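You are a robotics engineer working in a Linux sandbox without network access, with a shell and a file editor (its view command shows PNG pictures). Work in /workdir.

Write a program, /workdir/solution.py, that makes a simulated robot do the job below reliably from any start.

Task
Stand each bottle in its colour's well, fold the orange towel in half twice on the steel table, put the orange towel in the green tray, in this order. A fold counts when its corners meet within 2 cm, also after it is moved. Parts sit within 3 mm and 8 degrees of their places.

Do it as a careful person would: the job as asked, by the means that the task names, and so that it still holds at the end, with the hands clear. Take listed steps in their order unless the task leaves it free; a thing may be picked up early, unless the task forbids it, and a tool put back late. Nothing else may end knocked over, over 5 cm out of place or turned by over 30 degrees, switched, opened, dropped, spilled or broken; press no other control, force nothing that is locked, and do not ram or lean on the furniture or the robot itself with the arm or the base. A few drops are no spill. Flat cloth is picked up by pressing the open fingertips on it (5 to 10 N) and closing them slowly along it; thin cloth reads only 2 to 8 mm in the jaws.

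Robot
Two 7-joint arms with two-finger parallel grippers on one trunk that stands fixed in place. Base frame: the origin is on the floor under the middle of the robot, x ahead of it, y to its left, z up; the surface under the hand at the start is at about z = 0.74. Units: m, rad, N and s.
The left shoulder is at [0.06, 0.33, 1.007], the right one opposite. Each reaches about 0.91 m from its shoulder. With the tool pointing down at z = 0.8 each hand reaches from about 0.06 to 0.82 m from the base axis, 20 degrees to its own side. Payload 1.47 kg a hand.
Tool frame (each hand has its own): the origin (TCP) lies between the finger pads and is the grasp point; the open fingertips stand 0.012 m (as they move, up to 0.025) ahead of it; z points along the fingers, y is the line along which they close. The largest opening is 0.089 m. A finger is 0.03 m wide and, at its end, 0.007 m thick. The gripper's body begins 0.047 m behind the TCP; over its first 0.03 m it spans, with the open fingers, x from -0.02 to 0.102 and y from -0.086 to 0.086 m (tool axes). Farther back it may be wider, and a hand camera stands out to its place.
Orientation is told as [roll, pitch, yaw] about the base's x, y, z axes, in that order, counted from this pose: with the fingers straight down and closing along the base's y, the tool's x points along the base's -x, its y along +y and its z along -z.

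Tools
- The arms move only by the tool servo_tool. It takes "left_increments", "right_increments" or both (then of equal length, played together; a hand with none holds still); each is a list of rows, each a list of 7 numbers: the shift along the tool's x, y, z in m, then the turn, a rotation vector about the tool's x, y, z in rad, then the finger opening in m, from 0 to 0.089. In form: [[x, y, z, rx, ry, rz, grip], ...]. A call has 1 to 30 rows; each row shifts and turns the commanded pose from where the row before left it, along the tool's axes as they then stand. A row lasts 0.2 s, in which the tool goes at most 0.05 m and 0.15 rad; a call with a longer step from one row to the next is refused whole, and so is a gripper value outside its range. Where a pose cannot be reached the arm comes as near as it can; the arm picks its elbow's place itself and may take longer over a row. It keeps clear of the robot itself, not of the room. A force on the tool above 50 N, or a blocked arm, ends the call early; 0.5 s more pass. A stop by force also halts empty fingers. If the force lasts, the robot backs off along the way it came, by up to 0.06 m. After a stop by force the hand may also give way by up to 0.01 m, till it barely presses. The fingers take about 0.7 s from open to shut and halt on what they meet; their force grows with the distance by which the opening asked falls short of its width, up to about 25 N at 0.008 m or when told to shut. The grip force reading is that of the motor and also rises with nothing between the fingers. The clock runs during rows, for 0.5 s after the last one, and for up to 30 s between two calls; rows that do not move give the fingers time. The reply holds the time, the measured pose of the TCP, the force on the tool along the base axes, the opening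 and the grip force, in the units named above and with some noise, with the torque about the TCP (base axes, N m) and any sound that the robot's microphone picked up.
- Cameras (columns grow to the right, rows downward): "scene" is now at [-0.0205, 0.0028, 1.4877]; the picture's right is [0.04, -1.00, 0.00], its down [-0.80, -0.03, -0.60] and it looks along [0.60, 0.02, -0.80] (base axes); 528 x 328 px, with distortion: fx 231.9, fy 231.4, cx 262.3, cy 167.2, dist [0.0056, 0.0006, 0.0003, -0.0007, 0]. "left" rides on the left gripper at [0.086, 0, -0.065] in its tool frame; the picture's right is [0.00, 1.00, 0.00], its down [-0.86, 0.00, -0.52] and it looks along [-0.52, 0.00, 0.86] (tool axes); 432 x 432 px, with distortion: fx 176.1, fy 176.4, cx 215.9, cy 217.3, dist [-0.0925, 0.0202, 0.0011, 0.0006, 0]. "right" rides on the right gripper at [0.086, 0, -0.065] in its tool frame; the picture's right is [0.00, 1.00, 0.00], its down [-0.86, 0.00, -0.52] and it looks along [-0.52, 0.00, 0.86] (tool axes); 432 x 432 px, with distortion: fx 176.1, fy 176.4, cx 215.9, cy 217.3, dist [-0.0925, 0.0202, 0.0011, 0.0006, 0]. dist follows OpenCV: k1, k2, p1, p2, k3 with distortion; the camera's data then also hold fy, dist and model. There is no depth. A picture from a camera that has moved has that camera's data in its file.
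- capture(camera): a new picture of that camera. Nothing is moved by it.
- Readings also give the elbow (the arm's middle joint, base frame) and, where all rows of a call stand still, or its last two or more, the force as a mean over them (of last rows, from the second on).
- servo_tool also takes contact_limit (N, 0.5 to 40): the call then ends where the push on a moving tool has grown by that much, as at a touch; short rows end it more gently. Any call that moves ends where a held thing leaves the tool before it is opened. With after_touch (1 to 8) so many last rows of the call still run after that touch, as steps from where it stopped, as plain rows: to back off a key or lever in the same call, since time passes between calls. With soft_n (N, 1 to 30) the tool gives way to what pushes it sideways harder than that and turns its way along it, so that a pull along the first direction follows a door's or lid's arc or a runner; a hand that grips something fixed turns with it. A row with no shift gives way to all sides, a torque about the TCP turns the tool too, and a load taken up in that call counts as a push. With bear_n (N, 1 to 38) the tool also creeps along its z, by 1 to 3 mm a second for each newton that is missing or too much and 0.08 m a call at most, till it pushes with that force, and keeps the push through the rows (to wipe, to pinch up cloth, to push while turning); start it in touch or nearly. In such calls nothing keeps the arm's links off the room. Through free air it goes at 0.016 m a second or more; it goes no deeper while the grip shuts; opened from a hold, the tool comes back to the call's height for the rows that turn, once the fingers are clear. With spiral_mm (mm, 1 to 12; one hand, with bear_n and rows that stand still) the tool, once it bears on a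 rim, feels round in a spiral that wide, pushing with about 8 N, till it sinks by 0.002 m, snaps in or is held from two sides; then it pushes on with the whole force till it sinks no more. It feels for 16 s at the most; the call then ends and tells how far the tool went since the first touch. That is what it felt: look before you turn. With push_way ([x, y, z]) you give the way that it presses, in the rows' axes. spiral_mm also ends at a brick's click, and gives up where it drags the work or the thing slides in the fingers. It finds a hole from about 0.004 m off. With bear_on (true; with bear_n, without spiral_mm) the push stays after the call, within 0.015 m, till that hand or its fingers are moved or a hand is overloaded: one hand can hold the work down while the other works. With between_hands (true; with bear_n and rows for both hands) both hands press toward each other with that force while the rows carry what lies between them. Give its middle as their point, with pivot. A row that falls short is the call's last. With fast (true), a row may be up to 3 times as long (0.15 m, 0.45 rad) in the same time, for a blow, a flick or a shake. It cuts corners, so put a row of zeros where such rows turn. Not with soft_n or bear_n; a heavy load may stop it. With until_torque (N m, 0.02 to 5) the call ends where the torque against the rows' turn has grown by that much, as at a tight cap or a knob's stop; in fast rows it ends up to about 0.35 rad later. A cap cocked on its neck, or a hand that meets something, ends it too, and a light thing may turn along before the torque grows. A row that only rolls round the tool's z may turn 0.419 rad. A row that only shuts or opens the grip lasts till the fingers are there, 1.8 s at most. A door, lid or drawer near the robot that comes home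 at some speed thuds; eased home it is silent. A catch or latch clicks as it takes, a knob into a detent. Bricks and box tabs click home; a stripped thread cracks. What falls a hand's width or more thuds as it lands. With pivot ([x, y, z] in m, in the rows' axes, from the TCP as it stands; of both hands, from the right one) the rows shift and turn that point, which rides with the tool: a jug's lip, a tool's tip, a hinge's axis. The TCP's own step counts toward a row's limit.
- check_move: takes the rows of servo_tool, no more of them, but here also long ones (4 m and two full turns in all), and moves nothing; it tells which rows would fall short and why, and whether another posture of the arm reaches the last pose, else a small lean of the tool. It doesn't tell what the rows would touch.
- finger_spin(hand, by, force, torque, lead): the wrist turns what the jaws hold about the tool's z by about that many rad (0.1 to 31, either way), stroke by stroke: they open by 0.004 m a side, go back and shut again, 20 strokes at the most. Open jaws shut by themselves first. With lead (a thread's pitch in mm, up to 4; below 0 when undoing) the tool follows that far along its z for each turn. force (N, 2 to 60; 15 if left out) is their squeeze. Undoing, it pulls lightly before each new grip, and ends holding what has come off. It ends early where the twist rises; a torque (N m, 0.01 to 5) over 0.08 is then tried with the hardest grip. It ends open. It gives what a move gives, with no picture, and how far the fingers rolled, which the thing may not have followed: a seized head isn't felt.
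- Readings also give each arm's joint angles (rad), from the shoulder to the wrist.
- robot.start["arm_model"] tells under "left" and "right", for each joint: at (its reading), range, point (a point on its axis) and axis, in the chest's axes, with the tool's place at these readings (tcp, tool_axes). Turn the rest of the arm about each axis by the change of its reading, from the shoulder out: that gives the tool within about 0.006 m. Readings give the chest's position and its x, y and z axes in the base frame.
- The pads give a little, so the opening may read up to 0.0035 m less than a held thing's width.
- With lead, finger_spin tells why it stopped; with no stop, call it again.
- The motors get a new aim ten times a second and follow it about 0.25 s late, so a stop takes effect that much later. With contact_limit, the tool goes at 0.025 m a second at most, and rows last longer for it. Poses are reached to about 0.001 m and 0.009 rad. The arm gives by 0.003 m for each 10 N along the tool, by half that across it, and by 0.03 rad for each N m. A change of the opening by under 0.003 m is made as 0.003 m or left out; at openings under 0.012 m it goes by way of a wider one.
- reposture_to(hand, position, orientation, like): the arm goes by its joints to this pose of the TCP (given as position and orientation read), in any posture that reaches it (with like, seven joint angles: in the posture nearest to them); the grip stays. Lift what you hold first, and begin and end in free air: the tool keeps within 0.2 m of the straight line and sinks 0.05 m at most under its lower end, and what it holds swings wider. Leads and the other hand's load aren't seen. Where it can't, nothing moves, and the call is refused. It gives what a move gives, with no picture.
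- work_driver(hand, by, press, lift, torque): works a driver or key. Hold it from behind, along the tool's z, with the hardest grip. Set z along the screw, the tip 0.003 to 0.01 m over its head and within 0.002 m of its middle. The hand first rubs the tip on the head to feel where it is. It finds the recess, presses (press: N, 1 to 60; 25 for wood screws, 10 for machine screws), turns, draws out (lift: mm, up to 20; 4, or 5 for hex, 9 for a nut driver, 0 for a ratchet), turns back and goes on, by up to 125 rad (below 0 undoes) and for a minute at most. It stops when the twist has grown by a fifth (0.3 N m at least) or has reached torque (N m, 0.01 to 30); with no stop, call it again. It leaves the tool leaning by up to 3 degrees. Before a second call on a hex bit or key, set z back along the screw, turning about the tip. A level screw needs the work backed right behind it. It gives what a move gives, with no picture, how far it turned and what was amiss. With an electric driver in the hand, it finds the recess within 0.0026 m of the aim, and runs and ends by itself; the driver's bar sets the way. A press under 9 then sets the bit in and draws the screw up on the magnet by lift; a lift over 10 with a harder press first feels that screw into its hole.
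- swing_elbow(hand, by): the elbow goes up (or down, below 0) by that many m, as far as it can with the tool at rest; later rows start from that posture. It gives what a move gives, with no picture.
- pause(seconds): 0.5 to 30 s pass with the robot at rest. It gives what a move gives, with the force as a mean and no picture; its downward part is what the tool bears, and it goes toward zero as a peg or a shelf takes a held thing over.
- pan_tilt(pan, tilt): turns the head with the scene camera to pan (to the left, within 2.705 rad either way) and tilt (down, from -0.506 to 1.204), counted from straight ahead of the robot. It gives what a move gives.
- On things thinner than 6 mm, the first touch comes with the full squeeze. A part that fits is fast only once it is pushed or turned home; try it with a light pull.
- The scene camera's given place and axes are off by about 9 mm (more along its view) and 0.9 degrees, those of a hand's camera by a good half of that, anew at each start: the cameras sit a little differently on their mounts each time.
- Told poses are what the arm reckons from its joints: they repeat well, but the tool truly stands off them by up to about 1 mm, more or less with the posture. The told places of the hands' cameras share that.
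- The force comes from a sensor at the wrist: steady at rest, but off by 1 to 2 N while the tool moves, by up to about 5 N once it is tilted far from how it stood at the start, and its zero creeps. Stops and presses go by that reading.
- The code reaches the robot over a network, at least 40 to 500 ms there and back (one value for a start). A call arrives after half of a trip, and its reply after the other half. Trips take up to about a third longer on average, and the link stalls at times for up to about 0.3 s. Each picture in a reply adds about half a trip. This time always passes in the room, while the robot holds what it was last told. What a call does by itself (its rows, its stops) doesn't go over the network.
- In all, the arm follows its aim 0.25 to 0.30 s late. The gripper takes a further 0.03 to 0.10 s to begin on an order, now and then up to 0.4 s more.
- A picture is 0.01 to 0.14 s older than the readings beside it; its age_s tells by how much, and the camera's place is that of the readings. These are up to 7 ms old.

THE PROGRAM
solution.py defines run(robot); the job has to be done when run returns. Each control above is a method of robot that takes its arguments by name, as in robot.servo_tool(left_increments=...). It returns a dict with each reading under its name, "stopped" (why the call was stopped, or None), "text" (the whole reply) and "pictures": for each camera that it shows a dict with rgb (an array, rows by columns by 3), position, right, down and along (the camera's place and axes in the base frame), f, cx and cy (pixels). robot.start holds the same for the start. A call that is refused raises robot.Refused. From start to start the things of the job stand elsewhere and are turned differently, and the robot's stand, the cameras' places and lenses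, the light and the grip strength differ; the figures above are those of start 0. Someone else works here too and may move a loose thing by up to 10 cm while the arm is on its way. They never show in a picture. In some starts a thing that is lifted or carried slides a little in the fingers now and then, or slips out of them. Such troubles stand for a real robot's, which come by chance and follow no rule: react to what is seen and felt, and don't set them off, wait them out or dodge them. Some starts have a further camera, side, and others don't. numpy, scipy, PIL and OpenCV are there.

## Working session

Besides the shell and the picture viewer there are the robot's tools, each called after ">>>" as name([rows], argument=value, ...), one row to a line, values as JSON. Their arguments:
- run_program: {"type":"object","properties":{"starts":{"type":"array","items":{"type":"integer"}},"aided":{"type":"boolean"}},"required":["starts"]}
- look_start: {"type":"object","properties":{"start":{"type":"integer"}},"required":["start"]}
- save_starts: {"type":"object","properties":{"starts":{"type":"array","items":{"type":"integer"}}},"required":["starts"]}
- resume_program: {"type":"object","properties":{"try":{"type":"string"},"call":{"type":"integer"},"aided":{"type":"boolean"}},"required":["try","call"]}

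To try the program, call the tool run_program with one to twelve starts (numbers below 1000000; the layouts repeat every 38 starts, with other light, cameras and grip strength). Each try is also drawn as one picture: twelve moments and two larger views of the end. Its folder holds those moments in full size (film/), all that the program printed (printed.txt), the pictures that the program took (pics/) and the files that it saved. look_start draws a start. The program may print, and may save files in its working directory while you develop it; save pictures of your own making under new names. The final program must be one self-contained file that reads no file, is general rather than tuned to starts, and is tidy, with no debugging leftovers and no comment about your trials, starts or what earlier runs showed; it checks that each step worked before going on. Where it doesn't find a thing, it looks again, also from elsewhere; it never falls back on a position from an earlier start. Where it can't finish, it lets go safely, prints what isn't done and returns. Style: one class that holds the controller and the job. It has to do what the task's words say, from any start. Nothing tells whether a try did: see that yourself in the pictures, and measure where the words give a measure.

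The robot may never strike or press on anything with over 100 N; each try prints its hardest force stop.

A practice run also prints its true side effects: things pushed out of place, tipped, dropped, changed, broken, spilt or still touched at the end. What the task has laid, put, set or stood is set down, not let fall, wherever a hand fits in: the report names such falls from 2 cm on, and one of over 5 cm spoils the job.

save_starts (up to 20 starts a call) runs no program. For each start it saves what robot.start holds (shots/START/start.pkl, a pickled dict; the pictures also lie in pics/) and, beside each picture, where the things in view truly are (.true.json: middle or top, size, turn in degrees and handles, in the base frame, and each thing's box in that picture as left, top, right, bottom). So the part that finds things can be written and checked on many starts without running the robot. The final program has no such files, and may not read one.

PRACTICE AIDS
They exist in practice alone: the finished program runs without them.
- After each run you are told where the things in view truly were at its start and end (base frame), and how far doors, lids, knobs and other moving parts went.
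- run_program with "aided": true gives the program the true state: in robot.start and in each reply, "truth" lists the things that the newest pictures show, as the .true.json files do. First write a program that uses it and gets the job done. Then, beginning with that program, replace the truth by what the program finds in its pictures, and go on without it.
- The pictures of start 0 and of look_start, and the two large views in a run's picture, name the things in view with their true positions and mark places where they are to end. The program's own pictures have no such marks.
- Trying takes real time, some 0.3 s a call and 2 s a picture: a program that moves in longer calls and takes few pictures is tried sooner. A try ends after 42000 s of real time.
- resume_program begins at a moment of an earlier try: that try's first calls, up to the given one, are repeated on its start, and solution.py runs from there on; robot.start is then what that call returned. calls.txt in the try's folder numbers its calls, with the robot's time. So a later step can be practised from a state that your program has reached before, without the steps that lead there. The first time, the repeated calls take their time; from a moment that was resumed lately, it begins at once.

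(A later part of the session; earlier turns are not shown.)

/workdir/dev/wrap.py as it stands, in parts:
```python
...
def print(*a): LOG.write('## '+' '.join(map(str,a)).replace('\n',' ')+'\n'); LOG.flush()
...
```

```bash
cd /workdir; cat src/g_*.py
```

```text
    # ------------------------------------------------------------ the towel

    def find_towel(self, size=None):
        self.towel = self.find_patch("towel", TABLE + 0.003, size)
        return self.towel

    def towel_is(self, size):
        return abs(self.towel.size - size).max() < 0.022 and self.towel.fill > 0.9

    def towel_is_taut(self):
        """Whether no wrinkle shortens a side of the open towel."""
        sides = np.linalg.norm(self.towel.corners - np.roll(self.towel.corners, -1, 0), axis=1)
        return (sides > 0.94 * np.tile(TOWEL, 2)).all()

    def drag_towel(self, hand, point, shift, axes):
        """Press two fingertips on the towel at `point` and slide it over the table."""
        width = 0.06
        place = at(point, TABLE + tip_reach(width))
        self.park(other(hand))
        self.travel(hand, (place, axes))
        self.move(hand, (place + UP * 0.03, axes), width=width)
        self.move(hand, (place - UP * 0.015, axes), speed=0.003, contact_limit=2.5)
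        self.move(hand, (self.pose(hand)[0] + shift, axes), speed=0.007, bear_n=4)
        self.rise(hand)

    def clear_the_rack(self):
        """If the towel lies on the rack or against it, draw it off by its front edge; if it clings, tug it free."""
        drags = 0
        for _ in range(6):
            self.park("left")
            view = self.look_from("right", self.rack[0] - 0.36, self.rack[1], z=1.05)
            rack, rings = find_rack([view])
            if rings >= 2:
                self.rack = rack
            towel = self.towel = outline(view, "towel", TABLE + 0.003, self.rack) or self.find_towel()
            face, high = self.rack[0] - RACK_FRONT, outline(view, "towel", RACK_TOP, self.rack)
            overlap = np.percentile(high.border[:, 0], 98) - face + 0.005 if high else 0.0
            touching = towel.border[(towel.border[:, 0] > face - 0.005) & (abs(towel.border[:, 1] - self.rack[1]) < 0.19)]
            if overlap > 0:
                aside = 0.0
            elif len(touching) > 2:
                aside = np.clip((np.median(touching, 0) - towel.centre) @ towel.v, -0.14, 0.14)
                drags += 1
            else:
                return
            point = towel.centre - towel.u * (towel.size[0] / 2 - 0.05) + towel.v * aside
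            if drags > 2:
                break
            pull = min(max(overlap, 0) + 0.025, point[0] - self.rack[0] + TABLE_FRONT - 0.03)
            self.drag_towel("right", point, -towel.u * pull, tool(bearing(towel.u)))
        for _ in range(6):
            if self.tug_free(point + towel.u * (face - 0.05 - point[0])):
                break
        self.find_towel()

    def pinches(self, hand):
        return self.state[hand + "_width"] > 0.0012

    def pinch(self, aims, width, force):
        """Press the open fingertips on the cloth and shut them slowly; aims has a point and axes for each hand."""
        def over(point, gap):
            return at(point, TABLE + tip_reach(width) + gap)

        self.follow({hand: [(over(point, gap), axes) for gap in (0.05, 0.02, 0.012, 0.005)]
                     for hand, (point, axes) in aims.items()}, width, speed=0.04)
        self.fingers(aims, width, rest=4, bear_n=force)
        widths = [*np.linspace(width, 0.013, int(np.ceil((width - 0.013) / 0.007)) + 1)[1:], 0.0]
        self.play({hand: [still(each)[0] for each in widths] for hand in aims}, bear_n=force)
        return all(map(self.pinches, aims))

    def edge_pinch(self, hand, inner, outward, axes, width, force=8.0):
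        """Pinch a stack by its edge: one fingertip holds it at `inner`, the other sweeps the table toward it."""
        def pose(opening, step, lift=0.0, reach=None):
            roll = np.arcsin(min(0.3, step / (opening + 0.007)))
            return inner_tip_at(inner + UP * (step + lift), axes, outward, roll, opening, reach)

        def loads():
            return self.force(hand), np.array(self.state[hand + "_moment"])

        step = 0.0055
        self.move(hand, *[pose(width, step, lift) for lift in (0.06, 0.02, 0.01, 0.003)], width=width, speed=0.04, rest=2)
        idle = loads()
        self.fingers([hand], width, rest=4, bear_n=force, bear_on=True)
        # Roll the hand until the fingertip on the table bears a little more than the one on the stack.
        for _ in range(4):
            push, moment = (now - before for now, before in zip(loads(), idle))
            moment = moment - np.cross(self.pose(hand)[1][:, 2] * 0.02, push)
            excess = 0.25 - moment @ np.cross(UP, outward) / (width / 2 + 0.0035) / max(push[2], 1)
            if abs(excess) < 0.25:
                break
            change = -0.0015 * np.clip(excess, -1, 1)
            rows = [row(pose(width, step), pose(width, step + change, -change / 2), width)] + still(width, 3)
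            self.play({hand: rows}, bear_n=force, bear_on=True)
            step += change
        openings = np.linspace(width, 0.014, int((width - 0.014) / 0.0035) + 1)
        poses = [pose(each, step, reach=(tip_reach(each) + tip_reach(width)) / 2) for each in openings]
        self.play({hand: [*map(row, poses, poses[1:], openings[1:])] + still(0.0, 3)}, bear_n=force)

    def release_end(self, hand, point, outward, axes, roll=0.45, height=0.0214, width=0.028, back=0.035):
        """Let a pinched end go from a hand that leans `outward`, so that it springs flat, and draw the fingers off."""
        rolled = tilted(axes, -outward, roll)
        self.move(hand, tips_at(point + UP * height, rolled), speed=0.02)
        self.fingers([hand], width)
        place = self.pose(hand)[0] - rolled[:, 2] * back
        self.move(hand, (place, rolled), (at(place, CARRY + 0.045), axes), speed=0.025)

    def pat_flat(self, hand, point, axes):
        """Touch the cloth lightly with shut fingers, so that corners which stand up lie down."""
        above = tips_at(point + UP * 0.045, axes)
        self.move(hand, above, width=0.0, rest=2)
        self.move(hand, tips_at(point, axes), speed=0.004, contact_limit=3)
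        self.move(hand, above, speed=0.02)
        self.rise(hand)

    def lifts_whole(self, hand, inner, outward, axes, beyond):
        """Raise a pinched end a little and see that no layer has stayed on the table, `beyond` the inner finger."""
        if self.move(hand, tips_at(inner - outward * 0.04 + UP * 0.08, axes), speed=0.02):
            return False
        view = self.look(hand)
        spots = inner + grid(beyond - np.array([0.012, 0.02, 0.028]), np.linspace(-0.03, 0.05, 9)).reshape(-1, 2) @ (
            np.array([outward, axes[:, 0]]))
        left = sample(mask(view, "towel"), project(view, spots)).mean()
        return left < 0.1 and self.pinches(hand)

    def settle_over(self, aims, measure, width):
        """Bring the hands over their aims and measure these again from there, since the towel may have been moved.

        Returns the measured aims, or None if the towel is no longer where it was.
        """
        for hand, aim in aims.items():
            self.travel(hand, aim)
        self.follow({hand: [(at(point, CARRY + 0.01), axes)] for hand, (point, axes) in aims.items()}, width, rest=1)
        measured = {hand: measure(hand, self.look(hand)) for hand in aims}
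        if any(point is None or np.linalg.norm(point - aims[hand][0]) > 0.02 for hand, point in measured.items()):
            return None
        return {hand: (measured[hand], aims[hand][1]) for hand in aims}

    def flipping_hand(self, centre, u, spare):
        """The hand that can turn over a strip lying round `centre`, or None."""
        v, axes, line = np.cross(UP, u), tool(bearing(u)), centre + u * 0.012
        poses = (tips_at(line - v * 0.195, axes), tips_at(line - v * 0.195 + UP * 0.08, axes),
                 tips_at(line + v * 0.17 + UP * 0.02, tilted(axes, -v, 0.45)))
        return next((hand for hand in HANDS if self.reaches(hand, *poses, spare=spare)), None)

    def strip_place(self):
        """Where the crease of the first fold is to lie: near the table's front, as far right as the tray allows."""
        x = self.rack[0] - TABLE_FRONT + 0.05
        rim = self.tray.border[self.tray.border[:, 0] < x + 0.19]
        least = max(rim[:, 1].max(initial=-1) + TOWEL[1] / 2 + 0.045, -0.12)
        places = [np.array([x, y, TABLE]) for y in least + np.arange(0, 0.2, 0.01)]
        return next((place for place in places if self.flipping_hand(place + AHEAD * 0.07, AHEAD, 0.02)), places[0])

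    def shift(self, hands, *shifts, **options):
        """Move these hands through places that are these shifts away from where they are."""
        poses = {hand: self.pose(hand) for hand in hands}
        return self.follow({hand: [(place + each, axes) for each in shifts] for hand, (place, axes) in poses.items()},
                           **options)

    def force(self, hand):
        return np.array(self.state[hand + "_ft_force"], float)

    def squeeze(self, hands):
        """Shut the fingers anew on pinched cloth, which brings their full force."""
        self.play({hand: still(0.004) + still(0.0, 3) for hand in hands})

    def unpinch(self, aims):
        """Bring the cloth down to the aims, let it go and raise the hands."""
        self.follow({hand: [(at(point, TABLE + 0.034), axes)] for hand, (point, axes) in aims.items()}, speed=0.015)
        self.fingers(aims, 0.047)
        self.shift(aims, UP * 0.14)

    def tug_free(self, point):
        """Pinch the towel at `point`, close before where it is caught, and draw it up and away; returns whether it gave."""
        hand, axes = "left" if point[1] > 0 else "right", tool(0)
        self.park(other(hand))
        self.travel(hand, (point, axes))
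        self.move(hand, (at(point, CARRY + 0.01), axes), width=0.047, rest=3)
        idle, pull, hardest = self.force(hand), 0.0, 0.0
        self.pinch({hand: (point, axes)}, 0.047, 8)
        self.squeeze([hand])
        for _ in range(25):
            stopped = self.shift([hand], unit(0.6 * UP - AHEAD) * (0.004 if pull < 30 else 0.002), rest=2)
            pull = np.linalg.norm(self.force(hand) - idle)
            hardest = max(hardest, pull)
            if stopped or pull > 45 or pull < min(3, hardest - 10):
                break
        gave = pull < 3 and self.pinches(hand)
        self.unpinch({hand: (point - AHEAD * 0.025, axes)})
        return gave

    def hang_and_lay(self, length, place, clearance=0.02, is_slack=lambda: False):
        """Both hands lift the towel until this length of it hangs, and lay it toward the robot, ending at `place`."""
        hang = TABLE + 0.007 + length
        run = hang - place[2] + 0.02
        span = np.linalg.norm(self.pose("left")[0] - self.pose("right")[0])

        def lead(*stations, **options):
            self.follow({hand: [(at(place + AHEAD * ahead + LEFT * side * span / 2, z), tool(-side * np.pi / 2))
                                for ahead, z in stations] for hand, side in zip(HANDS, (1, -1))}, **options)

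        self.shift(HANDS, UP * (hang + clearance - self.pose("left")[0][2]), speed=0.025)
        lead((run + 0.015, hang + clearance), speed=0.025, rest=2)
        while is_slack() and span < TOWEL[1] - 0.045:
            span += 0.006
            lead((run + 0.015, hang + clearance), rest=2)
        lead((run + 0.015, hang + 0.003), (run - 0.04, hang - 0.02), (0, place[2]), speed=0.02)

    def spread_towel(self):
        """Both hands lift the rumpled towel by its near corners, draw it taut and lay it out flat."""
        corners, inset, width = self.towel.corners[[3, 0]], 0.035, 0.047
        v = unit(corners[0] - corners[1])
        aims = {hand: (corner + (np.cross(v, UP) - way) * inset, tool(bearing(-way)))
                for hand, corner, way in zip(HANDS, corners, (v, -v))}

        def tension():
            return (self.force("right") - self.force("left")) @ LEFT / 2

        self.park("right")
        for hand, aim in aims.items():
            self.travel(hand, aim)
        self.fingers(HANDS, width)
        idle = tension()
        if not self.pinch(aims, width, 7):
            return self.unpinch(aims)
        self.squeeze(HANDS)
        place = self.strip_place() + AHEAD * (inset + 0.013) + UP * 0.04
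        self.hang_and_lay(TOWEL[0] - inset, place, 0.05, lambda: tension() - idle < 1.5)
        # Opening the fingers while they press on the table pulls the pleats out again.
        self.shift(HANDS, UP * (TABLE + 0.029 - self.pose("left")[0][2]), speed=0.01)
        self.fingers(HANDS, 0.0, rest=4, bear_n=3)
        self.play({hand: [[*map(float, -AHEAD * self.back @ self.pose(hand)[1]), 0.0, 0.0, 0.0, float(each)]
                          for each in np.linspace(0.013, 0.06, 8)] for hand in HANDS}, bear_n=3)
        self.shift(HANDS, UP * 0.12, speed=0.03)

    def first_fold(self):
        """Both hands lift the towel by its middle line, so that it hangs doubled, and lay it down toward the robot."""
        towel, width, half = self.towel, 0.047, TOWEL[0] / 2
        u, outward = towel.u, {"left": towel.v, "right": -towel.v}

        def measure(hand, view):
            side = towel.centre + outward[hand] * towel.size[1] / 2
            edge = towel_edge(view, side, outward[hand], 0.002)
            ends = [towel_edge(view, side - outward[hand] * 0.03 + s * u * half, s * u, 0.002) for s in (-1, 1)]
            if edge is None or any(end is None for end in ends):
                return None
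            return edge - outward[hand] * 0.02 + u * (((ends[0] + ends[1]) / 2 - edge) @ u)

        self.park("right")
        aims = {hand: (towel.centre + way * (towel.size[1] / 2 - 0.02), tool(bearing(-way))) for hand, way in outward.items()}
        aims = self.settle_over(aims, measure, width)
        if aims is None:
            return
        if not self.pinch(aims, width, 7):
            return self.unpinch(aims)
        self.hang_and_lay(half, self.strip_place() + UP * 0.034)
        self.fingers(HANDS, 0.025)
        self.shift(HANDS, UP * 0.01 - AHEAD * 0.015, UP * 0.13 - AHEAD * 0.015, speed=0.04)

    def second_fold(self):
        """One hand pinches the right end of the strip and turns it over onto the left end."""
        strip, width, inset, depth = self.towel, 0.05, 0.061, 0.0425
        u, v, axes = strip.u, strip.v, tool(bearing(strip.u))
        line = strip.centre + u * (strip.size[0] / 2 - inset)
        start, end = line - v * strip.size[1] / 2, line + v * strip.size[1] / 2
        hand = self.flipping_hand(strip.centre, u, 0.012) or self.flipping_hand(strip.centre, u, 0.0) or "left"
        self.park(other(hand))

        def measure(_, view):
            edge = towel_end(view, start, u, -v, inset)
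            return None if edge is None else edge + v * (depth - width / 2)

        aims = self.settle_over({hand: (start + v * (depth - width / 2), axes)}, measure, width)
        if aims is None:
            return
        inner = aims[hand][0] + v * width / 2
        if not (self.pinch(aims, width, 10) and self.lifts_whole(hand, inner, -v, axes, depth)):
            return self.release_end(hand, inner, -v, axes)
        top = at((start + end) / 2, TABLE + 0.147)
        self.move(hand, tips_at(top - v * 0.03, axes), tips_at(top + v * 0.03, axes), speed=0.02)
        # Lifting one end draws the other one in a little.
        end = end - v * 0.021
        seen = towel_end(self.look(hand), end, u, v, inset)
        self.release_end(hand, (end if seen is None else seen) - v * 0.049 + u * 0.003, v, axes)

    def fold_the_towel(self):
        self.tray = self.find_patch("tray", TRAY_RIM, TRAY)
        spreads = 0
        for _ in range(12):
            self.find_towel()
            if self.towel_is(TOWEL / 2):
                return
            if self.towel_is(TOWEL / [2, 1]):
                self.second_fold()
            elif self.towel_is(TOWEL) and (self.towel_is_taut() or spreads >= 3):
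                self.first_fold()
            elif self.towel.size.prod() > 0.6 * TOWEL.prod() and spreads < 5:
                self.spread_towel()
                spreads += 1
            else:
                break
        raise RuntimeError("the towel does not lie neatly folded")

    # ------------------------------------------------------------ into the tray

    def draw_within_reach(self):
        """Slide the folded towel by its spine until the right hand reaches its open end; returns whether it had to."""
        packet, axes = self.towel, tool(bearing(self.towel.u))
        inner = packet.centre + packet.u * 0.01 + packet.v * (packet.size[1] / 2 - 0.052) + UP * 0.006

        def reached(shift, spare):
            return self.reaches("right", inner_tip_at(inner - packet.v * shift, axes, packet.v, 0.3, 0.012),
                                (at(inner - packet.v * shift, CARRY + 0.01), axes), spare=spare)

        if reached(0.0, 0.005):
            return False
        shift = next((shift for shift in np.arange(0.04, 0.2, 0.02) if reached(shift, 0.03)), 0.2)
        spine = packet.centre - packet.v * (packet.size[1] / 2 - 0.03)
        turned = tool(bearing(packet.v))
        hand = "right" if self.reaches("right", (at(spine, CARRY), turned), (spine + UP * 0.02, turned)) else "left"
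        self.drag_towel(hand, spine, -packet.v * shift, turned)
        return True

    def lift_packet(self, choosy):
        """Pinch the open end of the folded towel and lift it until it hangs free; returns whether it does.

        If choosy, only a pinch as thick as an even pleat of all four layers will do.
        """
        packet, inset, depth, width = self.towel, 0.067, 0.052, 0.061
        u, v, axes = packet.u, packet.v, tool(bearing(packet.u))
        end = packet.centre + u * (packet.size[0] / 2 - inset) + v * packet.size[1] / 2

        def measure(_, view):
            edge = towel_end(view, end, u, v, inset)
            return None if edge is None else edge - v * 0.02

        self.park("left")
        aims = self.settle_over({"right": (end - v * 0.02, axes)}, measure, width)
        if aims is None:
            return False
        inner = aims["right"][0] + v * (0.02 - depth)
        thinnest, thickest = (0.006, 0.012) if choosy else (0.003, 0.02)
        self.edge_pinch("right", inner, v, axes, width)
        if not (thinnest < self.state["right_width"] < thickest and self.lifts_whole("right", inner, v, axes, depth)):
            self.release_end("right", inner, v, axes)
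            return False
        self.move("right", tips_at(at(inner - v * 0.113, TABLE + HANG + 0.07), axes), speed=0.025)
        return self.pinches("right")

    def over_tray(self, ahead, up):
        """The pose that holds the towel `ahead` of the tray's middle and `up` over its floor, the fingers trailing."""
        u, v = self.tray.u, self.tray.v
        return tips_at(at(self.tray.centre + u * ahead, TRAY_FLOOR + up), tilted(tool(bearing(v)), u, 0.45))

    def follow_tray(self, view):
        """Take the tray's place from this view if it has been moved; returns whether it has."""
        tray = outline(view, "tray", TRAY_RIM, self.rack)
        if not tray or abs(tray.size - TRAY).max() > 0.03 or np.linalg.norm(tray.centre - self.tray.centre) < 0.012:
            return False
        self.tray = tray
        return True

    def lay_packet(self):
        """Carry the hanging towel over the tray and draw it down along the floor, the same side up as before."""
        place, axes = self.over_tray(-0.1, HANG + 0.08)
        self.move("right", (place, tool(bearing(self.tray.v))), speed=0.03, spin=0.12)
        for _ in range(3):
            self.move("right", self.over_tray(0.0, HANG + 0.08), speed=0.03, spin=0.12, rest=2)
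            if not self.follow_tray(self.look("right")):
                break
        self.move("right", self.over_tray(0.105, HANG + 0.05), speed=0.02, rest=2)
        path = (0.105, HANG + 0.005), (0.055, HANG - 0.02), (-0.043, 0.045)
        self.move("right", *[self.over_tray(*station) for station in path], speed=0.02)
        u, v, axes = self.tray.u, self.tray.v, tool(bearing(self.tray.v))
        middle = at(self.tray.centre, TRAY_FLOOR)
        self.release_end("right", middle - u * 0.063, -u, axes, roll=0.7, height=0.028, width=0.03, back=0.045)
        self.pat_flat("right", middle - u * 0.095 + v * 0.035, axes)

    def towel_in_tray(self):
        """See that the towel lies within the tray's rim, and slide it in if a part of it hangs over."""
        for _ in range(3):
            view = self.look_from("right", self.tray.centre[0] - 0.14, self.tray.centre[1], z=1.03)
            self.follow_tray(view)
            tray, towel = self.tray, outline(view, "towel", TRAY_FLOOR + 0.006, self.rack)
            if towel is None or np.linalg.norm(towel.centre - tray.centre) > 0.1:
                return False
            offsets = (towel.border - tray.centre) @ np.array([tray.u, tray.v]).T
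            if (np.percentile(abs(offsets), 98, axis=0) < TRAY / 2).all():
                if abs(np.sort(towel.size) - TOWEL / 2).max() > 0.022:
                    raise RuntimeError("the towel has not stayed folded in the tray")
                return True
            shift = tray.centre - towel.centre
            self.drag_towel("right", towel.centre + unit(shift) * 0.03, shift, tool(bearing(tray.u)))
        return False

    def put_towel_in_tray(self):
        for attempt in range(7):
            if not self.draw_within_reach() and self.lift_packet(choosy=attempt < 2):
                self.lay_packet()
                if self.towel_in_tray():
                    return
            self.find_towel()
            if not self.towel_is(TOWEL / 2):
                break
        raise RuntimeError("the towel could not be laid in the tray folded")

    # ------------------------------------------------------------ the job

    def let_go(self):
        """Lower whatever a hand still holds until it rests, and open the fingers."""
        for hand in HANDS:
            if self.width[hand] == 0 and self.pinches(hand):
                place, axes = self.pose(hand)
                self.move(hand, (at(place, TABLE + 0.04), axes), speed=0.005, contact_limit=3)
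                self.fingers([hand], self.state[hand + "_width"] + 0.015)
                self.rise(hand, speed=0.02)

    def work(self):
        try:
            self.find_the_rack()
            self.clear_the_rack()
            self.calibrate_cameras()
            for step in (self.rack_the_bottles, self.fold_the_towel, self.put_towel_in_tray):
                step()
                self.undone.pop(0)
        except (RuntimeError, self.robot.Refused) as trouble:
            print(f"Stopped, since {trouble}. Not done: {'; '.join(self.undone)}.")
            self.let_go()
        for hand in HANDS:
            self.park(hand)


def run(robot):
    Job(robot).work()
```

```bash
cd /workdir; ls runs | grep 032; cat dev/lg.sh; cat dev/exp32.py; cat dev/wrap.py | head -120
```

```text
032_start848
032_start886
032_start898
032_start901
032_start924
032_start936
032_start939
032_start958
032_start964
032_start974
032_start975
032_start977
# usage: lg.sh RUN_START pattern [n]  : short log lines
awk "/$2/{f=1} f" /workdir/runs/0${1%_*}_start${1#*_}/log.txt | sed -e 's/ M\[[^]]*\]//; s/ q\[[^]]*\]//; s/np.float64//g; s/array//g; s/<[a-z_]* / /; s/stopped in//; s/, /,/g' | cut -c1-${4:-170} | head -${3:-30}

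def sides_(C): return ((np.linalg.norm((C-np.roll(C,-1,0))[:,:2],axis=1)-np.tile(TOWEL,2))*1000).round().astype(int).tolist()
RNG=np.random.default_rng()
_ft=Job.find_towel; _sp=Job.spread_towel
def find_towel(self,*a):
    r=_ft(self,*a); T=[t for t in self.robot.shots[-1][3] or [] if 'towel' in t['name']]
    print('RES towel pic',len(self.robot.shots)-1,self.towel.size,round(self.towel.fill,3),sides_(self.towel.corners),sides_(np.array(T[0]['own_corners'])) if T else ''); return r
def spread_towel(self):
    self.back=float(RNG.choice([0,.0037,.0037])); print('RES spread',self.back); _sp(self)
Job.find_towel=find_towel; Job.spread_towel=spread_towel
_trace(Job,'tug_free',lambda a,r:('RES',r))


# ---- development wrapper
import pickle, sys, time, traceback
np.set_printoptions(precision=4,suppress=True,linewidth=250)
LOG=open('log.txt','w'); T0=time.time()
def print(*a): LOG.write('## '+' '.join(map(str,a)).replace('\n',' ')+'\n'); LOG.flush()
class Spy:
    def __init__(s,r): s.r=r; s.start=r.start; s.Refused=r.Refused; s.n=0; s.shots=[]; s.job=None; s.truth={}
    def __getattr__(s,name):
        def call(**k):
            s.n+=1; f=sys._getframe(1); st=[]
            while f:
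                if f.f_code.co_name not in('play','follow','move','go','reposture','fingers','look','call','work','run','<module>','<dictcomp>','<listcomp>','lead') and 'self' in f.f_locals and isinstance(f.f_locals['self'],Job): st.append(f.f_code.co_name)
                f=f.f_back
            d=getattr(s.r,name)(**k); w='<'.join(st[:2])
            if name=='capture':
                c=k['camera']; j=s.job
                s.shots.append((c,d['pictures'][c],{k:v for k,v in j.state.items() if k not in('pictures','text')},d.get('truth'),dict(n=s.n,where=st,mount=j.mounts[c],rack=j.rack,bottles=dict(j.bottles),locals={k:v for k,v in {**sys._getframe(3).f_locals,**sys._getframe(2).f_locals}.items() if k in('k','held','well','place','foot') and not callable(v)})))
                LOG.write('%d pic%d %s %s\n'%(s.n,len(s.shots)-1,c,w))
            else:
                for h in [h for h in HANDS if h+'_increments' in k or k.get('hand')==h]:
                    LOG.write('%d %.0f %s %s %s p%s F%s M%s w%.4f g%.0f q%s %s %s\n'%(s.n,d['clock'],w,h[0],{a:b for a,b in k.items() if a in('contact_limit','bear_n','spiral_mm','soft_n')} or (name[:3] if name!='servo_tool' else ''),d[h+'_position'],d[h+'_ft_force'],d[h+'_moment'],d[h+'_width'],d[h+'_gripper_force'],np.round(d[h+'_joint angles'],1).tolist(),(d['stopped'] or '')[:90],d['text'][-260:].replace('\n',' ') if 'spiral_mm' in k else ''))
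            for t in d.get('truth') or []:
                if 'towel' in t['name']: v=np.array(t['own_corners'])
                elif 'bottle' in t['name'] or t['name'] in('green tray','leaflet'): v=np.r_[t['centre'],t.get('tilt',0)/1000]
                else: continue
                o=s.truth.get(t['name'])
                if o is None or abs(o-v).max()>.0015 and (name=='capture' or 'bottle' in t['name'] and any(x in w for x in('seat','let_go','stand'))):
                    s.truth[t['name']]=v; LOG.write('   T %s %s%s\n'%(t['name'].split()[0 if 'bottle' in t['name'] else -1],str(v.round(3).tolist()).replace(' ',''),' dmax %d'%(1000*np.linalg.norm(v[:,None]-v[None],axis=2).max()) if v.ndim>1 else ''))
            LOG.flush(); return d
        return call
def _trace(owner,name,show):
    old=owner[name] if isinstance(owner,dict) else getattr(owner,name)
    def new(*a,**k):
        r=old(*a,**k); print(name,show(a,r)); return r
    if isinstance(owner,dict): owner[name]=new
    else: setattr(owner,name,new)
_trace(globals(),'shows_seated',lambda a,r:(a[1],bool(r)))
_trace(globals(),'fit_standing',lambda a,r:r)
_trace(globals(),'towel_end',lambda a,r:r)
_trace(globals(),'outline',lambda a,r:(a[1],r and (r.centre,round(bearing(r.u),3),r.size,round(r.fill,3),r.whole)))
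_trace(Job,'move_bottle',lambda a,r:(NAMES[a[1]],a[2],a[4],r))
_trace(Job,'lifts_whole',lambda a,r:r)
_trace(Job,'edge_pinch',lambda a,r:('inner',a[2],'w',a[0].state['right_width']))
_trace(Job,'calibrate_cameras',lambda a,r:(a[0].rack,a[0].mounts))
def run(robot):
    spy=Spy(robot); job=spy.job=Job(spy)
    try: job.work()
    except Exception: print('EXC',traceback.format_exc())
    print('wall',round(time.time()-T0)); pickle.dump(spy.shots,open('shots.pkl','wb'))
```

```bash
cd /workdir; for d in runs/032_*; do echo == $d; grep -h RES $d/log.txt | cut -c1-170 | head -30; done
```

```text
== runs/032_start848
## tug_free ('RES', True)
## RES towel pic 5 [0.2811 0.3918] 0.965 [-1, -48, -38, -4] [0, -48, -36, -1]
## RES towel pic 50 [0.2781 0.3878] 0.965 [-3, -54, -37, -8] [0, -48, -36, -1]
## RES spread 0.0037
## RES towel pic 51 [0.1003 0.4206] 0.955 [-246, 17, -143, -18] [-238, -27, -181, -14]
== runs/032_start886
## RES towel pic 48 [0.2526 0.3139] 0.881 [-4, -61, -188, -80] [0, -35, -201, -74]
## RES spread 0.0037
## RES towel pic 49 [0.106  0.3771] 1.026 [-236, -51, -181, -11] [-141, -139, -177, -107]
== runs/032_start898
## tug_free ('RES', np.False_)
## tug_free ('RES', np.False_)
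## tug_free ('RES', np.False_)
## tug_free ('RES', np.False_)
## tug_free ('RES', np.False_)
## tug_free ('RES', np.False_)
## RES towel pic 5 [0.265  0.3386] 0.933 [9, -175, -42, -22] [-11, -164, -64, -11]
## RES towel pic 36 [0.2583 0.3354] 0.94 [3, -175, -47, -27] [-11, -164, -64, -11]
## RES spread 0.0037
## RES towel pic 37 [0.1628 0.3884] 0.81 [-17, -95, -218, 29] [-9, -50, -17, -177]
== runs/032_start901
## tug_free ('RES', True)
## RES towel pic 5 [0.2799 0.3895] 0.963 [2, -82, -11, -4] [0, -84, -12, 0]
## RES towel pic 36 [0.2759 0.3864] 0.962 [-4, -87, -12, -6] [0, -84, -12, 0]
## RES spread 0.0
## RES towel pic 37 [0.2675 0.4108] 0.994 [-24, -8, -12, -18] [-22, -3, -8, -13]
## RES spread 0.0037
## RES towel pic 38 [0.2733 0.4141] 0.999 [-8, -8, -8, -8] [-5, -3, -4, -2]
## RES towel pic 41 [0.1362 0.4187] 1.001 [-144, -4, -148, 4] [-268, -1, -272, -1]
## RES towel pic 45 [0.1419 0.2082] 0.98 [-146, -216, -142, -214] [-264, -414, -272, -411]
## RES towel pic 48 [0.1417 0.2061] 0.98 [-144, -220, -152, -222] [-273, -413, -271, -416]
## RES towel pic 50 [0.1414 0.2054] 0.979 [-146, -218, -148, -224] [-275, -414, -268, -411]
== runs/032_start924
## tug_free ('RES', np.False_)
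## tug_free ('RES', True)
## RES towel pic 5 [0.2763 0.3682] 0.945 [-2, -105, -31, -12] [0, -111, -35, -6]
## RES towel pic 39 [0.2757 0.3657] 0.947 [-6, -100, -33, -12] [0, -111, -35, -6]
## RES spread 0.0037
## RES towel pic 40 [0.0966 0.4162] 0.956 [-196, -8, -189, -13] [-237, -20, -252, -14]
== runs/032_start936
## tug_free ('RES', np.False_)
## tug_free ('RES', np.False_)
## tug_free ('RES', np.False_)
## tug_free ('RES', np.False_)
## tug_free ('RES', np.False_)
## tug_free ('RES', np.False_)
## RES towel pic 5 [0.2402 0.36  ] 0.93 [-13, -152, -47, -12] [-4, -150, -54, -3]
## RES towel pic 36 [0.2393 0.3553] 0.929 [-13, -154, -50, -18] [-4, -150, -54, -3]
## RES spread 0.0037
## RES towel pic 37 [0.3671 0.1667] 0.828 [57, -378, 154, -167] [-13, -51, -17, -181]
== runs/032_start939
## tug_free ('RES', True)
## RES towel pic 5 [0.274  0.3746] 0.95 [-4, -52, -79, -9] [0, -41, -76, 0]
## RES towel pic 36 [0.2755 0.378 ] 0.949 [-2, -50, -76, -8] [0, -41, -76, 0]
## RES spread 0.0037
## RES towel pic 37 [0.2636 0.4107] 0.987 [-12, -8, -17, -30] [-11, 0, -11, -24]
## RES spread 0.0
## RES towel pic 38 [0.2654 0.4085] 0.988 [-26, -12, -17, -19] [-23, -3, -15, -14]
## RES spread 0.0
## RES towel pic 39 [0.254 0.41 ] 0.98 [-21, -6, -53, -22] [-16, -1, -48, -16]
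## RES spread 0.0037
## RES towel pic 40 [0.2695 0.4135] 0.993 [-8, -6, -13, -16] [-5, 1, -9, -10]
## RES towel pic 43 [0.1375 0.4182] 0.995 [-146, -6, -147, 4] [-267, 1, -269, -5]
## RES towel pic 47 [0.14   0.2074] 0.979 [-140, -218, -144, -214] [-240, -418, -268, -393]
## RES towel pic 49 [0.1419 0.205 ] 0.974 [-140, -219, -148, -224] [-273, -414, -267, -409]
## RES towel pic 51 [0.1419 0.2058] 0.973 [-136, -216, -147, -225] [-274, -414, -265, -406]
## RES towel pic 54 [0.142 0.207] 0.971 [-136, -217, -150, -225] [-275, -411, -267, -407]
== runs/032_start958
## RES towel pic 33 [0.2797 0.4154] 0.995 [-1, -10, -4, -2] [0, -4, -1, 3]
## RES towel pic 36 [0.1392 0.4212] 0.994 [-144, 0, -144, 4] [-272, 3, -272, 1]
## RES towel pic 40 [0.1418 0.2089] 0.958 [-147, -218, -142, -225] [-274, -413, -273, -418]
== runs/032_start964
## RES towel pic 32 [0.2795 0.4134] 0.995 [-4, -12, -4, -4] [0, -4, 0, 3]
## RES towel pic 35 [0.1381 0.4188] 0.996 [-148, 2, -144, 2] [-272, 2, -273, 1]
## RES towel pic 39 [0.1412 0.2097] 0.984 [-142, -212, -148, -208] [-276, -412, -273, -415]
== runs/032_start974
## tug_free ('RES', np.False_)
## tug_free ('RES', np.False_)
## tug_free ('RES', np.False_)
## tug_free ('RES', True)
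## RES towel pic 5 [0.2516 0.3183] 0.928 [-2, -171, -58, -85] [1, -168, -66, -151]
## RES towel pic 36 [0.2484 0.3138] 0.928 [-8, -173, -59, -92] [1, -168, -66, -151]
## RES spread 0.0037
## RES towel pic 37 [0.2706 0.363 ] 0.982 [-11, -39, -2, -81] [-7, -63, -25, -136]
## RES spread 0.0037
## RES towel pic 38 [0.2739 0.3628] 0.986 [-10, -48, -13, -66] [-4, -73, -41, -98]
## RES spread 0.0037
## RES towel pic 39 [0.2327 0.364 ] 1.007 [-60, -46, -24, -58] [-103, -70, -20, -73]
## RES spread 0.0
## RES towel pic 40 [0.2202 0.4069] 1.011 [-78, -16, -66, -33] [-116, -10, -58, -69]
## RES spread 0.0
## RES towel pic 41 [0.1817 0.4056] 0.987 [-72, -30, -124, 0] [-103, -24, -197, -16]
== runs/032_start975
## RES towel pic 45 [0.2803 0.4151] 0.995 [-4, -9, -4, -1] [0, -3, 0, 3]
## RES towel pic 48 [0.1384 0.4202] 0.996 [-146, 4, -146, 2] [-272, 2, -273, 2]
## RES towel pic 52 [0.1406 0.2089] 0.982 [-144, -214, -144, -214] [-276, -411, -273, -416]
== runs/032_start977
## tug_free ('RES', np.False_)
## tug_free ('RES', True)
## RES towel pic 5 [0.2694 0.3575] 0.961 [-2, -59, -11, -90] [1, -58, -7, -90]
## RES towel pic 36 [0.2652 0.353 ] 0.962 [-4, -65, -17, -93] [1, -58, -7, -90]
## RES spread 0.0037
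## RES towel pic 37 [0.2718 0.3565] 0.976 [-26, -46, -23, -90] [-22, -36, -18, -85]
## RES spread 0.0037
## RES towel pic 38 [0.2214 0.2045] 0.872 [-111, -193, -30, -282] [-220, -240, -23, -146]
```

```bash
cd /workdir; for s in 886 848 924; do echo == $s; sh dev/lg.sh 32_$s drag_towel 48 150 | grep -v -e 'travel' -e 'outline' ; done | head -130
```

```text
== 886
10 16 drag_towel r  p[0.529,0.0205,0.7899] F[0.0,0.2,0.1] w0.0601 g0  
11 19 drag_towel r {'contact_limit': 2.5} p[0.5294,0.0218,0.7632] F[-0.1,0.2,0.9] w0.0601 g0  row 11 (right hand): the force on the tool changed by as
12 21 drag_towel r {'bear_n': 4} p[0.5069,0.0248,0.7628] F[2.6,0.6,3.6] w0.0601 g0  
13 22 rise r  p[0.5054,0.0242,0.8926] F[0.0,0.2,0.2] w0.0601 g0  
16 27 look_from r  p[0.4362,-0.098,1.0496] F[0.1,0.1,0.2] w0.0888 g0  
17 pic3 right look_from<clear_the_rack
   T towel [[0.433,-0.277,0.741],[0.713,-0.297,0.741],[0.76,0.109,0.741],[0.489,0.125,0.741]] dmax 505
19 31 drag_towel r  p[0.5347,0.0808,0.7896] F[0.1,0.2,0.0] w0.0601 g0  
20 34 drag_towel r {'contact_limit': 2.5} p[0.5357,0.0813,0.7634] F[0.2,0.1,1.3] w0.0601 g0  row 11 (right hand): the force on the tool changed by as 
21 36 drag_towel r {'bear_n': 4} p[0.5148,0.0826,0.763] F[5.4,-0.5,3.0] w0.0601 g1  
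22 37 rise r  p[0.524,0.0738,0.8845] F[20.6,-2.8,-10.2] w0.0592 g0  
25 42 look_from r  p[0.4376,-0.0979,1.0494] F[0.1,0.1,0.3] w0.0888 g0  
26 pic4 right look_from<clear_the_rack
   T towel [[0.468,-0.288,0.741],[0.687,-0.113,0.741],[0.388,0.129,0.704],[0.408,0.053,0.557]] dmax 426
27 46 calibrate_cameras r  p[0.6846,-0.1849,0.8869] F[0.4,0.1,0.0] w0.0888 g0  
   T leaflet [1.024,-0.028,0.873,0.0]
28 pic5 right calibrate_cameras
29 49 calibrate_cameras r  p[0.6662,-0.1389,0.8854] F[0.2,0.0,0.2] w0.0888 g0  
30 pic6 right calibrate_cameras
31 53 calibrate_cameras r  p[0.6414,-0.0643,0.9092] F[0.0,-0.1,0.3] w0.0888 g0  
32 pic7 right calibrate_cameras
33 56 calibrate_cameras r  p[0.4731,-0.2008,0.9994] F[0.2,0.0,0.3] w0.0888 g0  
34 pic8 right calibrate_cameras
36 65 calibrate_cameras l  p[0.678,0.0287,0.8872] F[0.0,-0.3,0.2] w0.0888 g0  
37 pic9 left calibrate_cameras
38 69 calibrate_cameras l  p[0.6105,0.0104,0.8853] F[-0.1,0.2,-0.2] w0.0888 g0  
39 pic10 left calibrate_cameras
40 72 calibrate_cameras l  p[0.609,-0.0791,0.9096] F[0.1,0.4,-0.1] w0.0888 g0  
41 pic11 left calibrate_cameras
42 76 calibrate_cameras l  p[0.5032,0.0728,0.9988] F[0.0,0.1,0.2] w0.0888 g0  
43 pic12 left calibrate_cameras
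## calibrate_cameras (([ 0.7904,-0.0992, 0.7707,-0.0019]),{'left': ([-0.0019,-0.0057,-0.0026,-0.018 , 0.0006,-0.0094]),'right': ([ 0.0004, 0.0011, 0.0
45 82 look_from l  p[0.5903,0.1207,0.9996] F[0.4,0.5,0.0] w0.0888 g0  
46 pic13 left look_from<survey_bottles
48 85 look_from l  p[0.3796,0.299,1.0008] F[0.1,0.4,-0.3] w0.0888 g0  
== 848
10 17 drag_towel r  p[0.529,0.0173,0.7896] F[0.1,0.2,0.2] w0.0600 g0  
11 20 drag_towel r {'contact_limit': 2.5} p[0.5298,0.0178,0.7625] F[0.1,0.4,1.2] w0.0600 g0  row 12 (right hand): the force on the tool changed by as 
12 21 drag_towel r {'bear_n': 4} p[0.5072,0.0203,0.7624] F[2.4,0.2,2.7] w0.0600 g0  
13 22 rise r  p[0.5051,0.0197,0.8912] F[-0.4,-0.3,-0.9] w0.0600 g0  
16 27 look_from r  p[0.4377,-0.106,1.0502] F[0.5,-0.2,0.3] w0.0887 g0  
17 pic3 right look_from<clear_the_rack
   T towel [[0.432,-0.277,0.741],[0.711,-0.295,0.741],[0.758,0.109,0.741],[0.486,0.126,0.741]] dmax 505
19 32 drag_towel r  p[0.5298,0.0696,0.7916] F[0.0,-0.1,0.3] w0.0600 g0  
20 35 drag_towel r {'contact_limit': 2.5} p[0.5303,0.0703,0.7627] F[0.0,-0.1,0.8] w0.0600 g1  row 12 (right hand): the force on the tool changed by as
21 36 drag_towel r {'bear_n': 4} p[0.513,0.07,0.7627] F[9.5,-0.6,1.8] w0.0600 g0  
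22 38 rise r  p[0.5081,0.0705,0.8895] F[0.8,-1.2,-0.7] w0.0600 g0  
25 43 look_from r  p[0.4359,-0.1068,1.0498] F[0.6,0.2,0.4] w0.0887 g0  
26 pic4 right look_from<clear_the_rack
   T towel [[0.409,-0.227,0.741],[0.68,-0.298,0.741],[0.759,0.101,0.741],[0.584,0.151,0.741]] dmax 479
   T leaflet [1.024,-0.028,0.873,0.0]
29 52 tug_free l  p[0.7033,0.0173,0.8653] F[-0.2,-0.2,0.0] w0.0473 g0  
30 54 pinch l  p[0.7024,0.0171,0.7666] F[0.0,0.1,0.0] w0.0473 g0  
31 56 pinch l {'bear_n': 8} p[0.704,0.0164,0.7648] F[-1.2,0.2,7.0] w0.0475 g1  
32 63 pinch l {'bear_n': 8} p[0.7048,0.0157,0.766] F[-0.8,0.4,7.5] w0.0027 g6  
33 65 squeeze l  p[0.7046,0.0156,0.7664] F[-0.1,0.0,0.3] w0.0025 g28  
34 66 shift l  p[0.7005,0.0166,0.766] F[1.1,-0.4,5.2] w0.0025 g28  
35 67 shift l  p[0.6971,0.0166,0.7663] F[0.8,0.1,3.2] w0.0025 g28  
36 69 shift l  p[0.6922,0.0171,0.7663] F[0.5,0.5,2.2] w0.0025 g28  
37 70 shift l  p[0.6889,0.0172,0.7669] F[0.5,0.6,0.2] w0.0025 g28  
38 71 shift l  p[0.6855,0.0172,0.7693] F[1.3,1.3,-0.4] w0.0025 g28  
39 73 shift l  p[0.683,0.0174,0.7712] F[2.0,1.6,-0.2] w0.0025 g28  
40 74 shift l  p[0.6795,0.0185,0.7731] F[2.9,2.7,-0.6] w0.0025 g28  
41 75 shift l  p[0.6773,0.0197,0.7757] F[4.0,3.3,-1.0] w0.0025 g28  
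42 76 shift l  p[0.6747,0.0205,0.7774] F[5.7,4.1,-1.3] w0.0025 g28  
43 78 shift l  p[0.6724,0.0222,0.7791] F[7.0,5.0,-1.8] w0.0025 g28  
44 79 shift l  p[0.6704,0.0234,0.7816] F[9.0,5.9,-2.6] w0.0025 g28  
45 80 shift l  p[0.6677,0.0251,0.7832] F[11.5,6.9,-3.0] w0.0025 g28  
46 82 shift l  p[0.6657,0.0269,0.785] F[13.4,8.0,-3.8] w0.0025 g28  
47 83 shift l  p[0.6639,0.0283,0.7868] F[16.0,8.8,-5.1] w0.0025 g28  
48 84 shift l  p[0.662,0.0295,0.7887] F[18.1,9.7,-5.7] w0.0025 g28  
49 86 shift l  p[0.6584,0.0299,0.7904] F[18.7,9.4,-6.4] w0.0025 g28  
== 924
10 17 drag_towel r  p[0.5171,0.0248,0.7908] F[0.3,-0.1,0.4] w0.0600 g0  
11 20 drag_towel r {'contact_limit': 2.5} p[0.5165,0.0248,0.7626] F[0.0,0.0,1.4] w0.0600 g0  row 12 (right hand): the force on the tool changed by as 
12 22 drag_towel r {'bear_n': 4} p[0.4935,0.0276,0.7624] F[3.3,0.3,2.8] w0.0600 g0  
13 24 rise r  p[0.4921,0.0273,0.893] F[-0.2,0.2,0.4] w0.0600 g0  
16 28 look_from r  p[0.4225,-0.0932,1.0499] F[0.5,0.8,-0.5] w0.0887 g0  
17 pic3 right look_from<clear_the_rack
   T towel [[0.431,-0.272,0.741],[0.711,-0.297,0.741],[0.762,0.109,0.741],[0.491,0.124,0.742]] dmax 504
19 32 drag_towel r  p[0.5215,0.0814,0.7897] F[0.1,-0.2,0.3] w0.0600 g0  
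20 35 drag_towel r {'contact_limit': 2.5} p[0.5217,0.0815,0.7628] F[0.3,0.3,1.3] w0.0600 g0  row 11 (right hand): the force on the tool changed by as 
21 36 drag_towel r {'bear_n': 4} p[0.5001,0.0842,0.7627] F[3.4,-0.4,4.0] w0.0600 g0  
22 38 rise r  p[0.4985,0.0845,0.8934] F[0.0,0.0,0.7] w0.0600 g0  
25 42 look_from r  p[0.422,-0.0942,1.0499] F[0.5,0.7,-0.6] w0.0887 g0  
26 pic4 right look_from<clear_the_rack
   T green [0.475,0.174,0.751,0.09]
   T towel [[0.431,-0.276,0.741],[0.711,-0.296,0.741],[0.757,0.108,0.741],[0.484,0.129,0.741]] dmax 503
   T leaflet [1.024,-0.028,0.873,0.0]
29 50 tug_free l  p[0.6933,0.0584,0.8649] F[0.1,0.2,0.1] w0.0467 g0  
30 52 pinch l  p[0.6941,0.0583,0.7671] F[-0.2,0.2,-0.2] w0.0467 g0  
31 54 pinch l {'bear_n': 8} p[0.6952,0.0571,0.7641] F[-1.7,0.8,8.8] w0.0473 g0  
32 57 pinch l {'bear_n': 8} p[0.6961,0.0567,0.7662] F[-0.7,0.8,8.2] w0.0088 g22  
33 60 squeeze l  p[0.6966,0.0571,0.7682] F[0.1,0.4,1.1] w0.0075 g20  
34 61 shift l  p[0.6932,0.0582,0.7673] F[2.9,0.3,6.6] w0.0080 g20  
35 62 shift l  p[0.6899,0.0587,0.7671] F[4.3,0.9,3.4] w0.0080 g20  
36 64 shift l  p[0.6857,0.0597,0.767] F[4.6,1.0,1.7] w0.0025 g6  
37 65 shift l  p[0.6832,0.0607,0.7679] F[6.7,1.6,-0.5] w0.0025 g7  
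38 66 shift l  p[0.6801,0.0615,0.7698] F[8.8,1.8,-1.0] w0.0025 g6  
39 67 shift l  p[0.6771,0.062,0.7722] F[9.1,2.1,-1.4] w0.0025 g6  
40 69 shift l  p[0.674,0.0616,0.7737] F[9.4,2.0,-1.5] w0.0025 g6  
41 70 shift l  p[0.6708,0.0619,0.7758] F[9.6,1.7,-2.0] w0.0027 g6  
42 71 shift l  p[0.6672,0.0614,0.7775] F[9.8,1.9,-2.2] w0.0025 g6  
43 73 shift l  p[0.6638,0.061,0.78] F[9.9,1.9,-2.1] w0.0025 g6  
44 74 shift l  p[0.6602,0.0611,0.7818] F[9.1,1.9,-2.2] w0.0025 g6  
45 75 shift l  p[0.657,0.0613,0.7837] F[9.6,1.5,-2.3] w0.0025 g7  
46 76 shift l  p[0.6535,0.0613,0.7859] F[9.4,1.6,-2.4] w0.0027 g6  
47 78 shift l  p[0.6495,0.0608,0.7877] F[8.2,1.5,-2.1] w0.0025 g5  
48 79 shift l  p[0.6465,0.0609,0.7904] F[8.8,1.2,-2.6] w0.0025 g7  
```

```bash
cd /workdir; cat > dev/tugs.py <<'E'
import sys,re,numpy as np,glob
for d in sys.argv[1:]:
    print('==',d,int(d.split('start')[1])%38); cur=None
    for l in open(d+'/log.txt'):
        m=re.search(r'(\w+)<(\w+) ([lr]) .*p\[([^]]*)\] F\[([^]]*)\].* w([\d.]+) g(\d+)',l)
        if m and m.group(2)=='tug_free':
            p,F=[np.array(eval(m.group(i))) for i in(4,5)]
            if m.group(1)=='squeeze': cur=[]; print('  pinch at',p,'w',m.group(6),'g',m.group(7),end=' ')
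            if m.group(1)=='shift': cur.append((np.linalg.norm(F),F,p,m.group(6),m.group(7)))
        if l.startswith('## tug_free'):
            i=int(np.argmax([c[0] for c in cur])); print('max %.0f'%cur[i][0],cur[i][1],'step',i,'of',len(cur),'w',cur[i][3],'g',cur[i][4],'last',[round(c[0]) for c in cur[-4:]],l.split()[-1])
E
python3 dev/tugs.py runs/032_start{848,924,898,936,974,901,939,977}; for d in runs/029_*; do echo $d $(( ${d##*start} % 38 )) $(grep -c "drag_towel<clear.*bear_n" $d/log.txt) $(grep "drag_towel<clear.*bear_n" $d/log.txt | grep -o 'F\[[^]]*\]' | tr -d ' '); done
```

```text
== runs/032_start848 12
  pinch at [0.7046 0.0156 0.7664] w 0.0025 g 28 max 22 [18.7  9.4 -6.4] step 15 of 17 w 0.0025 g 28 last [19, 21, 22, 0] True)
== runs/032_start924 12
  pinch at [0.6966 0.0571 0.7682] w 0.0075 g 20 max 10 [ 9.9  1.9 -2.1] step 9 of 25 w 0.0025 g 6 last [9, 10, 10, 8] np.False_)
  pinch at [0.6963 0.0558 0.7662] w 0.0027 g 25 max 23 [20.8  2.7 -9.1] step 14 of 16 w 0.0027 g 25 last [19, 22, 23, 1] True)
== runs/032_start898 24
  pinch at [0.6675 0.1544 0.7668] w 0.0020 g 27 max 37 [ 34.3   8.1 -11.8] step 18 of 25 w 0.0020 g 26 last [36, 37, 34, 26] np.False_)
  pinch at [0.667  0.1597 0.7679] w 0.0028 g 27 max 37 [ 33.7   9.8 -12.7] step 15 of 25 w 0.0024 g 27 last [37, 36, 35, 35] np.False_)
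  pinch at [0.665  0.1516 0.7686] w 0.0048 g 4 max 37 [ 32.6  10.8 -13.1] step 14 of 25 w 0.0028 g 27 last [36, 36, 36, 35] np.False_)
  pinch at [0.6652 0.1545 0.7668] w 0.0028 g 27 max 38 [ 34.   10.8 -12.3] step 12 of 25 w 0.0024 g 27 last [36, 36, 37, 36] np.False_)
  pinch at [0.665  0.1558 0.7686] w 0.0060 g 21 max 35 [ 32.    7.7 -11.3] step 21 of 25 w 0.0036 g 27 last [35, 31, 33, 27] np.False_)
  pinch at [0.6649 0.155  0.7671] w 0.0064 g 10 max 38 [ 33.7  10.9 -13.2] step 17 of 25 w 0.0036 g 27 last [35, 35, 36, 33] np.False_)
== runs/032_start936 24
  pinch at [0.6558 0.1511 0.7651] w 0.0024 g 28 max 37 [ 34.1   8.9 -12.1] step 21 of 25 w 0.0024 g 28 last [37, 36, 37, 36] np.False_)
  pinch at [0.6566 0.1559 0.7661] w 0.0029 g 28 max 39 [ 35.5   8.6 -12.9] step 23 of 25 w 0.0024 g 28 last [38, 38, 39, 38] np.False_)
  pinch at [0.6553 0.1519 0.7667] w 0.0031 g 28 max 40 [ 37.2   9.4 -12. ] step 16 of 25 w 0.0031 g 28 last [34, 34, 34, 35] np.False_)
  pinch at [0.6556 0.1514 0.7666] w 0.0043 g 3 max 39 [ 36.4   7.4 -12.3] step 24 of 25 w 0.0029 g 28 last [37, 36, 38, 39] np.False_)
  pinch at [0.6572 0.1519 0.772 ] w 0.0024 g 28 max 39 [ 35.4   9.8 -12.1] step 15 of 25 w 0.0024 g 28 last [36, 37, 37, 37] np.False_)
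  pinch at [0.6547 0.1506 0.7666] w 0.0053 g 4 max 39 [ 36.3   9.1 -11.9] step 15 of 25 w 0.0029 g 28 last [37, 38, 38, 38] np.False_)
== runs/032_start974 24
  pinch at [0.6542 0.1567 0.7668] w 0.0024 g 27 max 38 [ 35.8   5.7 -12. ] step 24 of 25 w 0.0019 g 28 last [36, 37, 37, 38] np.False_)
  pinch at [0.6539 0.1566 0.7666] w 0.0073 g 21 max 17 [15.3  3.3 -5.6] step 16 of 25 w 0.0035 g 10 last [14, 15, 15, 16] np.False_)
  pinch at [0.6542 0.156  0.7662] w 0.0027 g 28 max 39 [ 35.    5.4 -15.7] step 21 of 25 w 0.0027 g 28 last [39, 38, 39, 38] np.False_)
  pinch at [0.6544 0.1556 0.7662] w 0.0035 g 28 max 37 [ 33.4   6.5 -13.4] step 15 of 19 w 0.0035 g 28 last [37, 36, 36, 1] True)
== runs/032_start901 27
  pinch at [0.661  0.0682 0.7662] w 0.0024 g 28 max 35 [ 33.6  -0.8 -10.4] step 13 of 15 w 0.0020 g 28 last [33, 34, 35, 0] True)
== runs/032_start939 27
  pinch at [0.6526 0.0766 0.7648] w 0.0020 g 28 max 44 [ 41.9  -3.4 -12.7] step 21 of 23 w 0.0020 g 28 last [39, 42, 44, 1] True)
== runs/032_start977 27
  pinch at [0.6525 0.0722 0.7658] w 0.0023 g 8 max 17 [16.6 -0.9 -3.6] step 9 of 25 w 0.0023 g 8 last [9, 7, 9, 13] np.False_)
  pinch at [0.6513 0.0716 0.7664] w 0.0029 g 26 max 36 [ 34.1  -2.1 -10.8] step 21 of 23 w 0.0029 g 26 last [34, 35, 36, 1] True)
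runs/029_start1010 22 0
runs/029_start1011 23 1 F[1.1,-0.3,3.5]
runs/029_start1012 24 2 F[2.5,0.7,3.5] F[2.2,-0.9,3.7]
runs/029_start1015 27 2 F[3.0,-0.5,4.4] F[3.9,-0.6,3.9]
runs/029_start1023 35 1 F[1.1,0.1,4.4]
runs/029_start953 3 1 F[0.8,0.1,3.4]
runs/029_start957 7 1 F[1.1,0.2,4.3]
runs/029_start962 12 2 F[2.5,0.5,3.8] F[3.3,0.0,3.8]
runs/029_start965 15 1 F[0.6,0.3,3.4]
runs/029_start979 29 1 F[1.0,0.1,4.2]
runs/029_start982 32 1 F[1.1,-0.6,4.3]
runs/029_start985 35 1 F[0.9,-0.1,3.4]
```

```bash
cd /workdir; ls -t dev | head -20; ls runs | grep -E '^03[01]' | tr '\n' ' '; echo; cat dev/exp30.py 2>/dev/null | head -70; echo ----; cat dev/exp31.py 2>/dev/null | head -70
```

```text
tugs.py
a.png
exp32.py
cfg.txt
mkres.sh
exp.py
res.py
t28.py
exp28.py
exp27.py
exp26.py
t27.py
exp25.py
exp24.py
t26.py
plan.py
wrap.py
ed.py
t25.py
t24.py
031_start1012 
----
```

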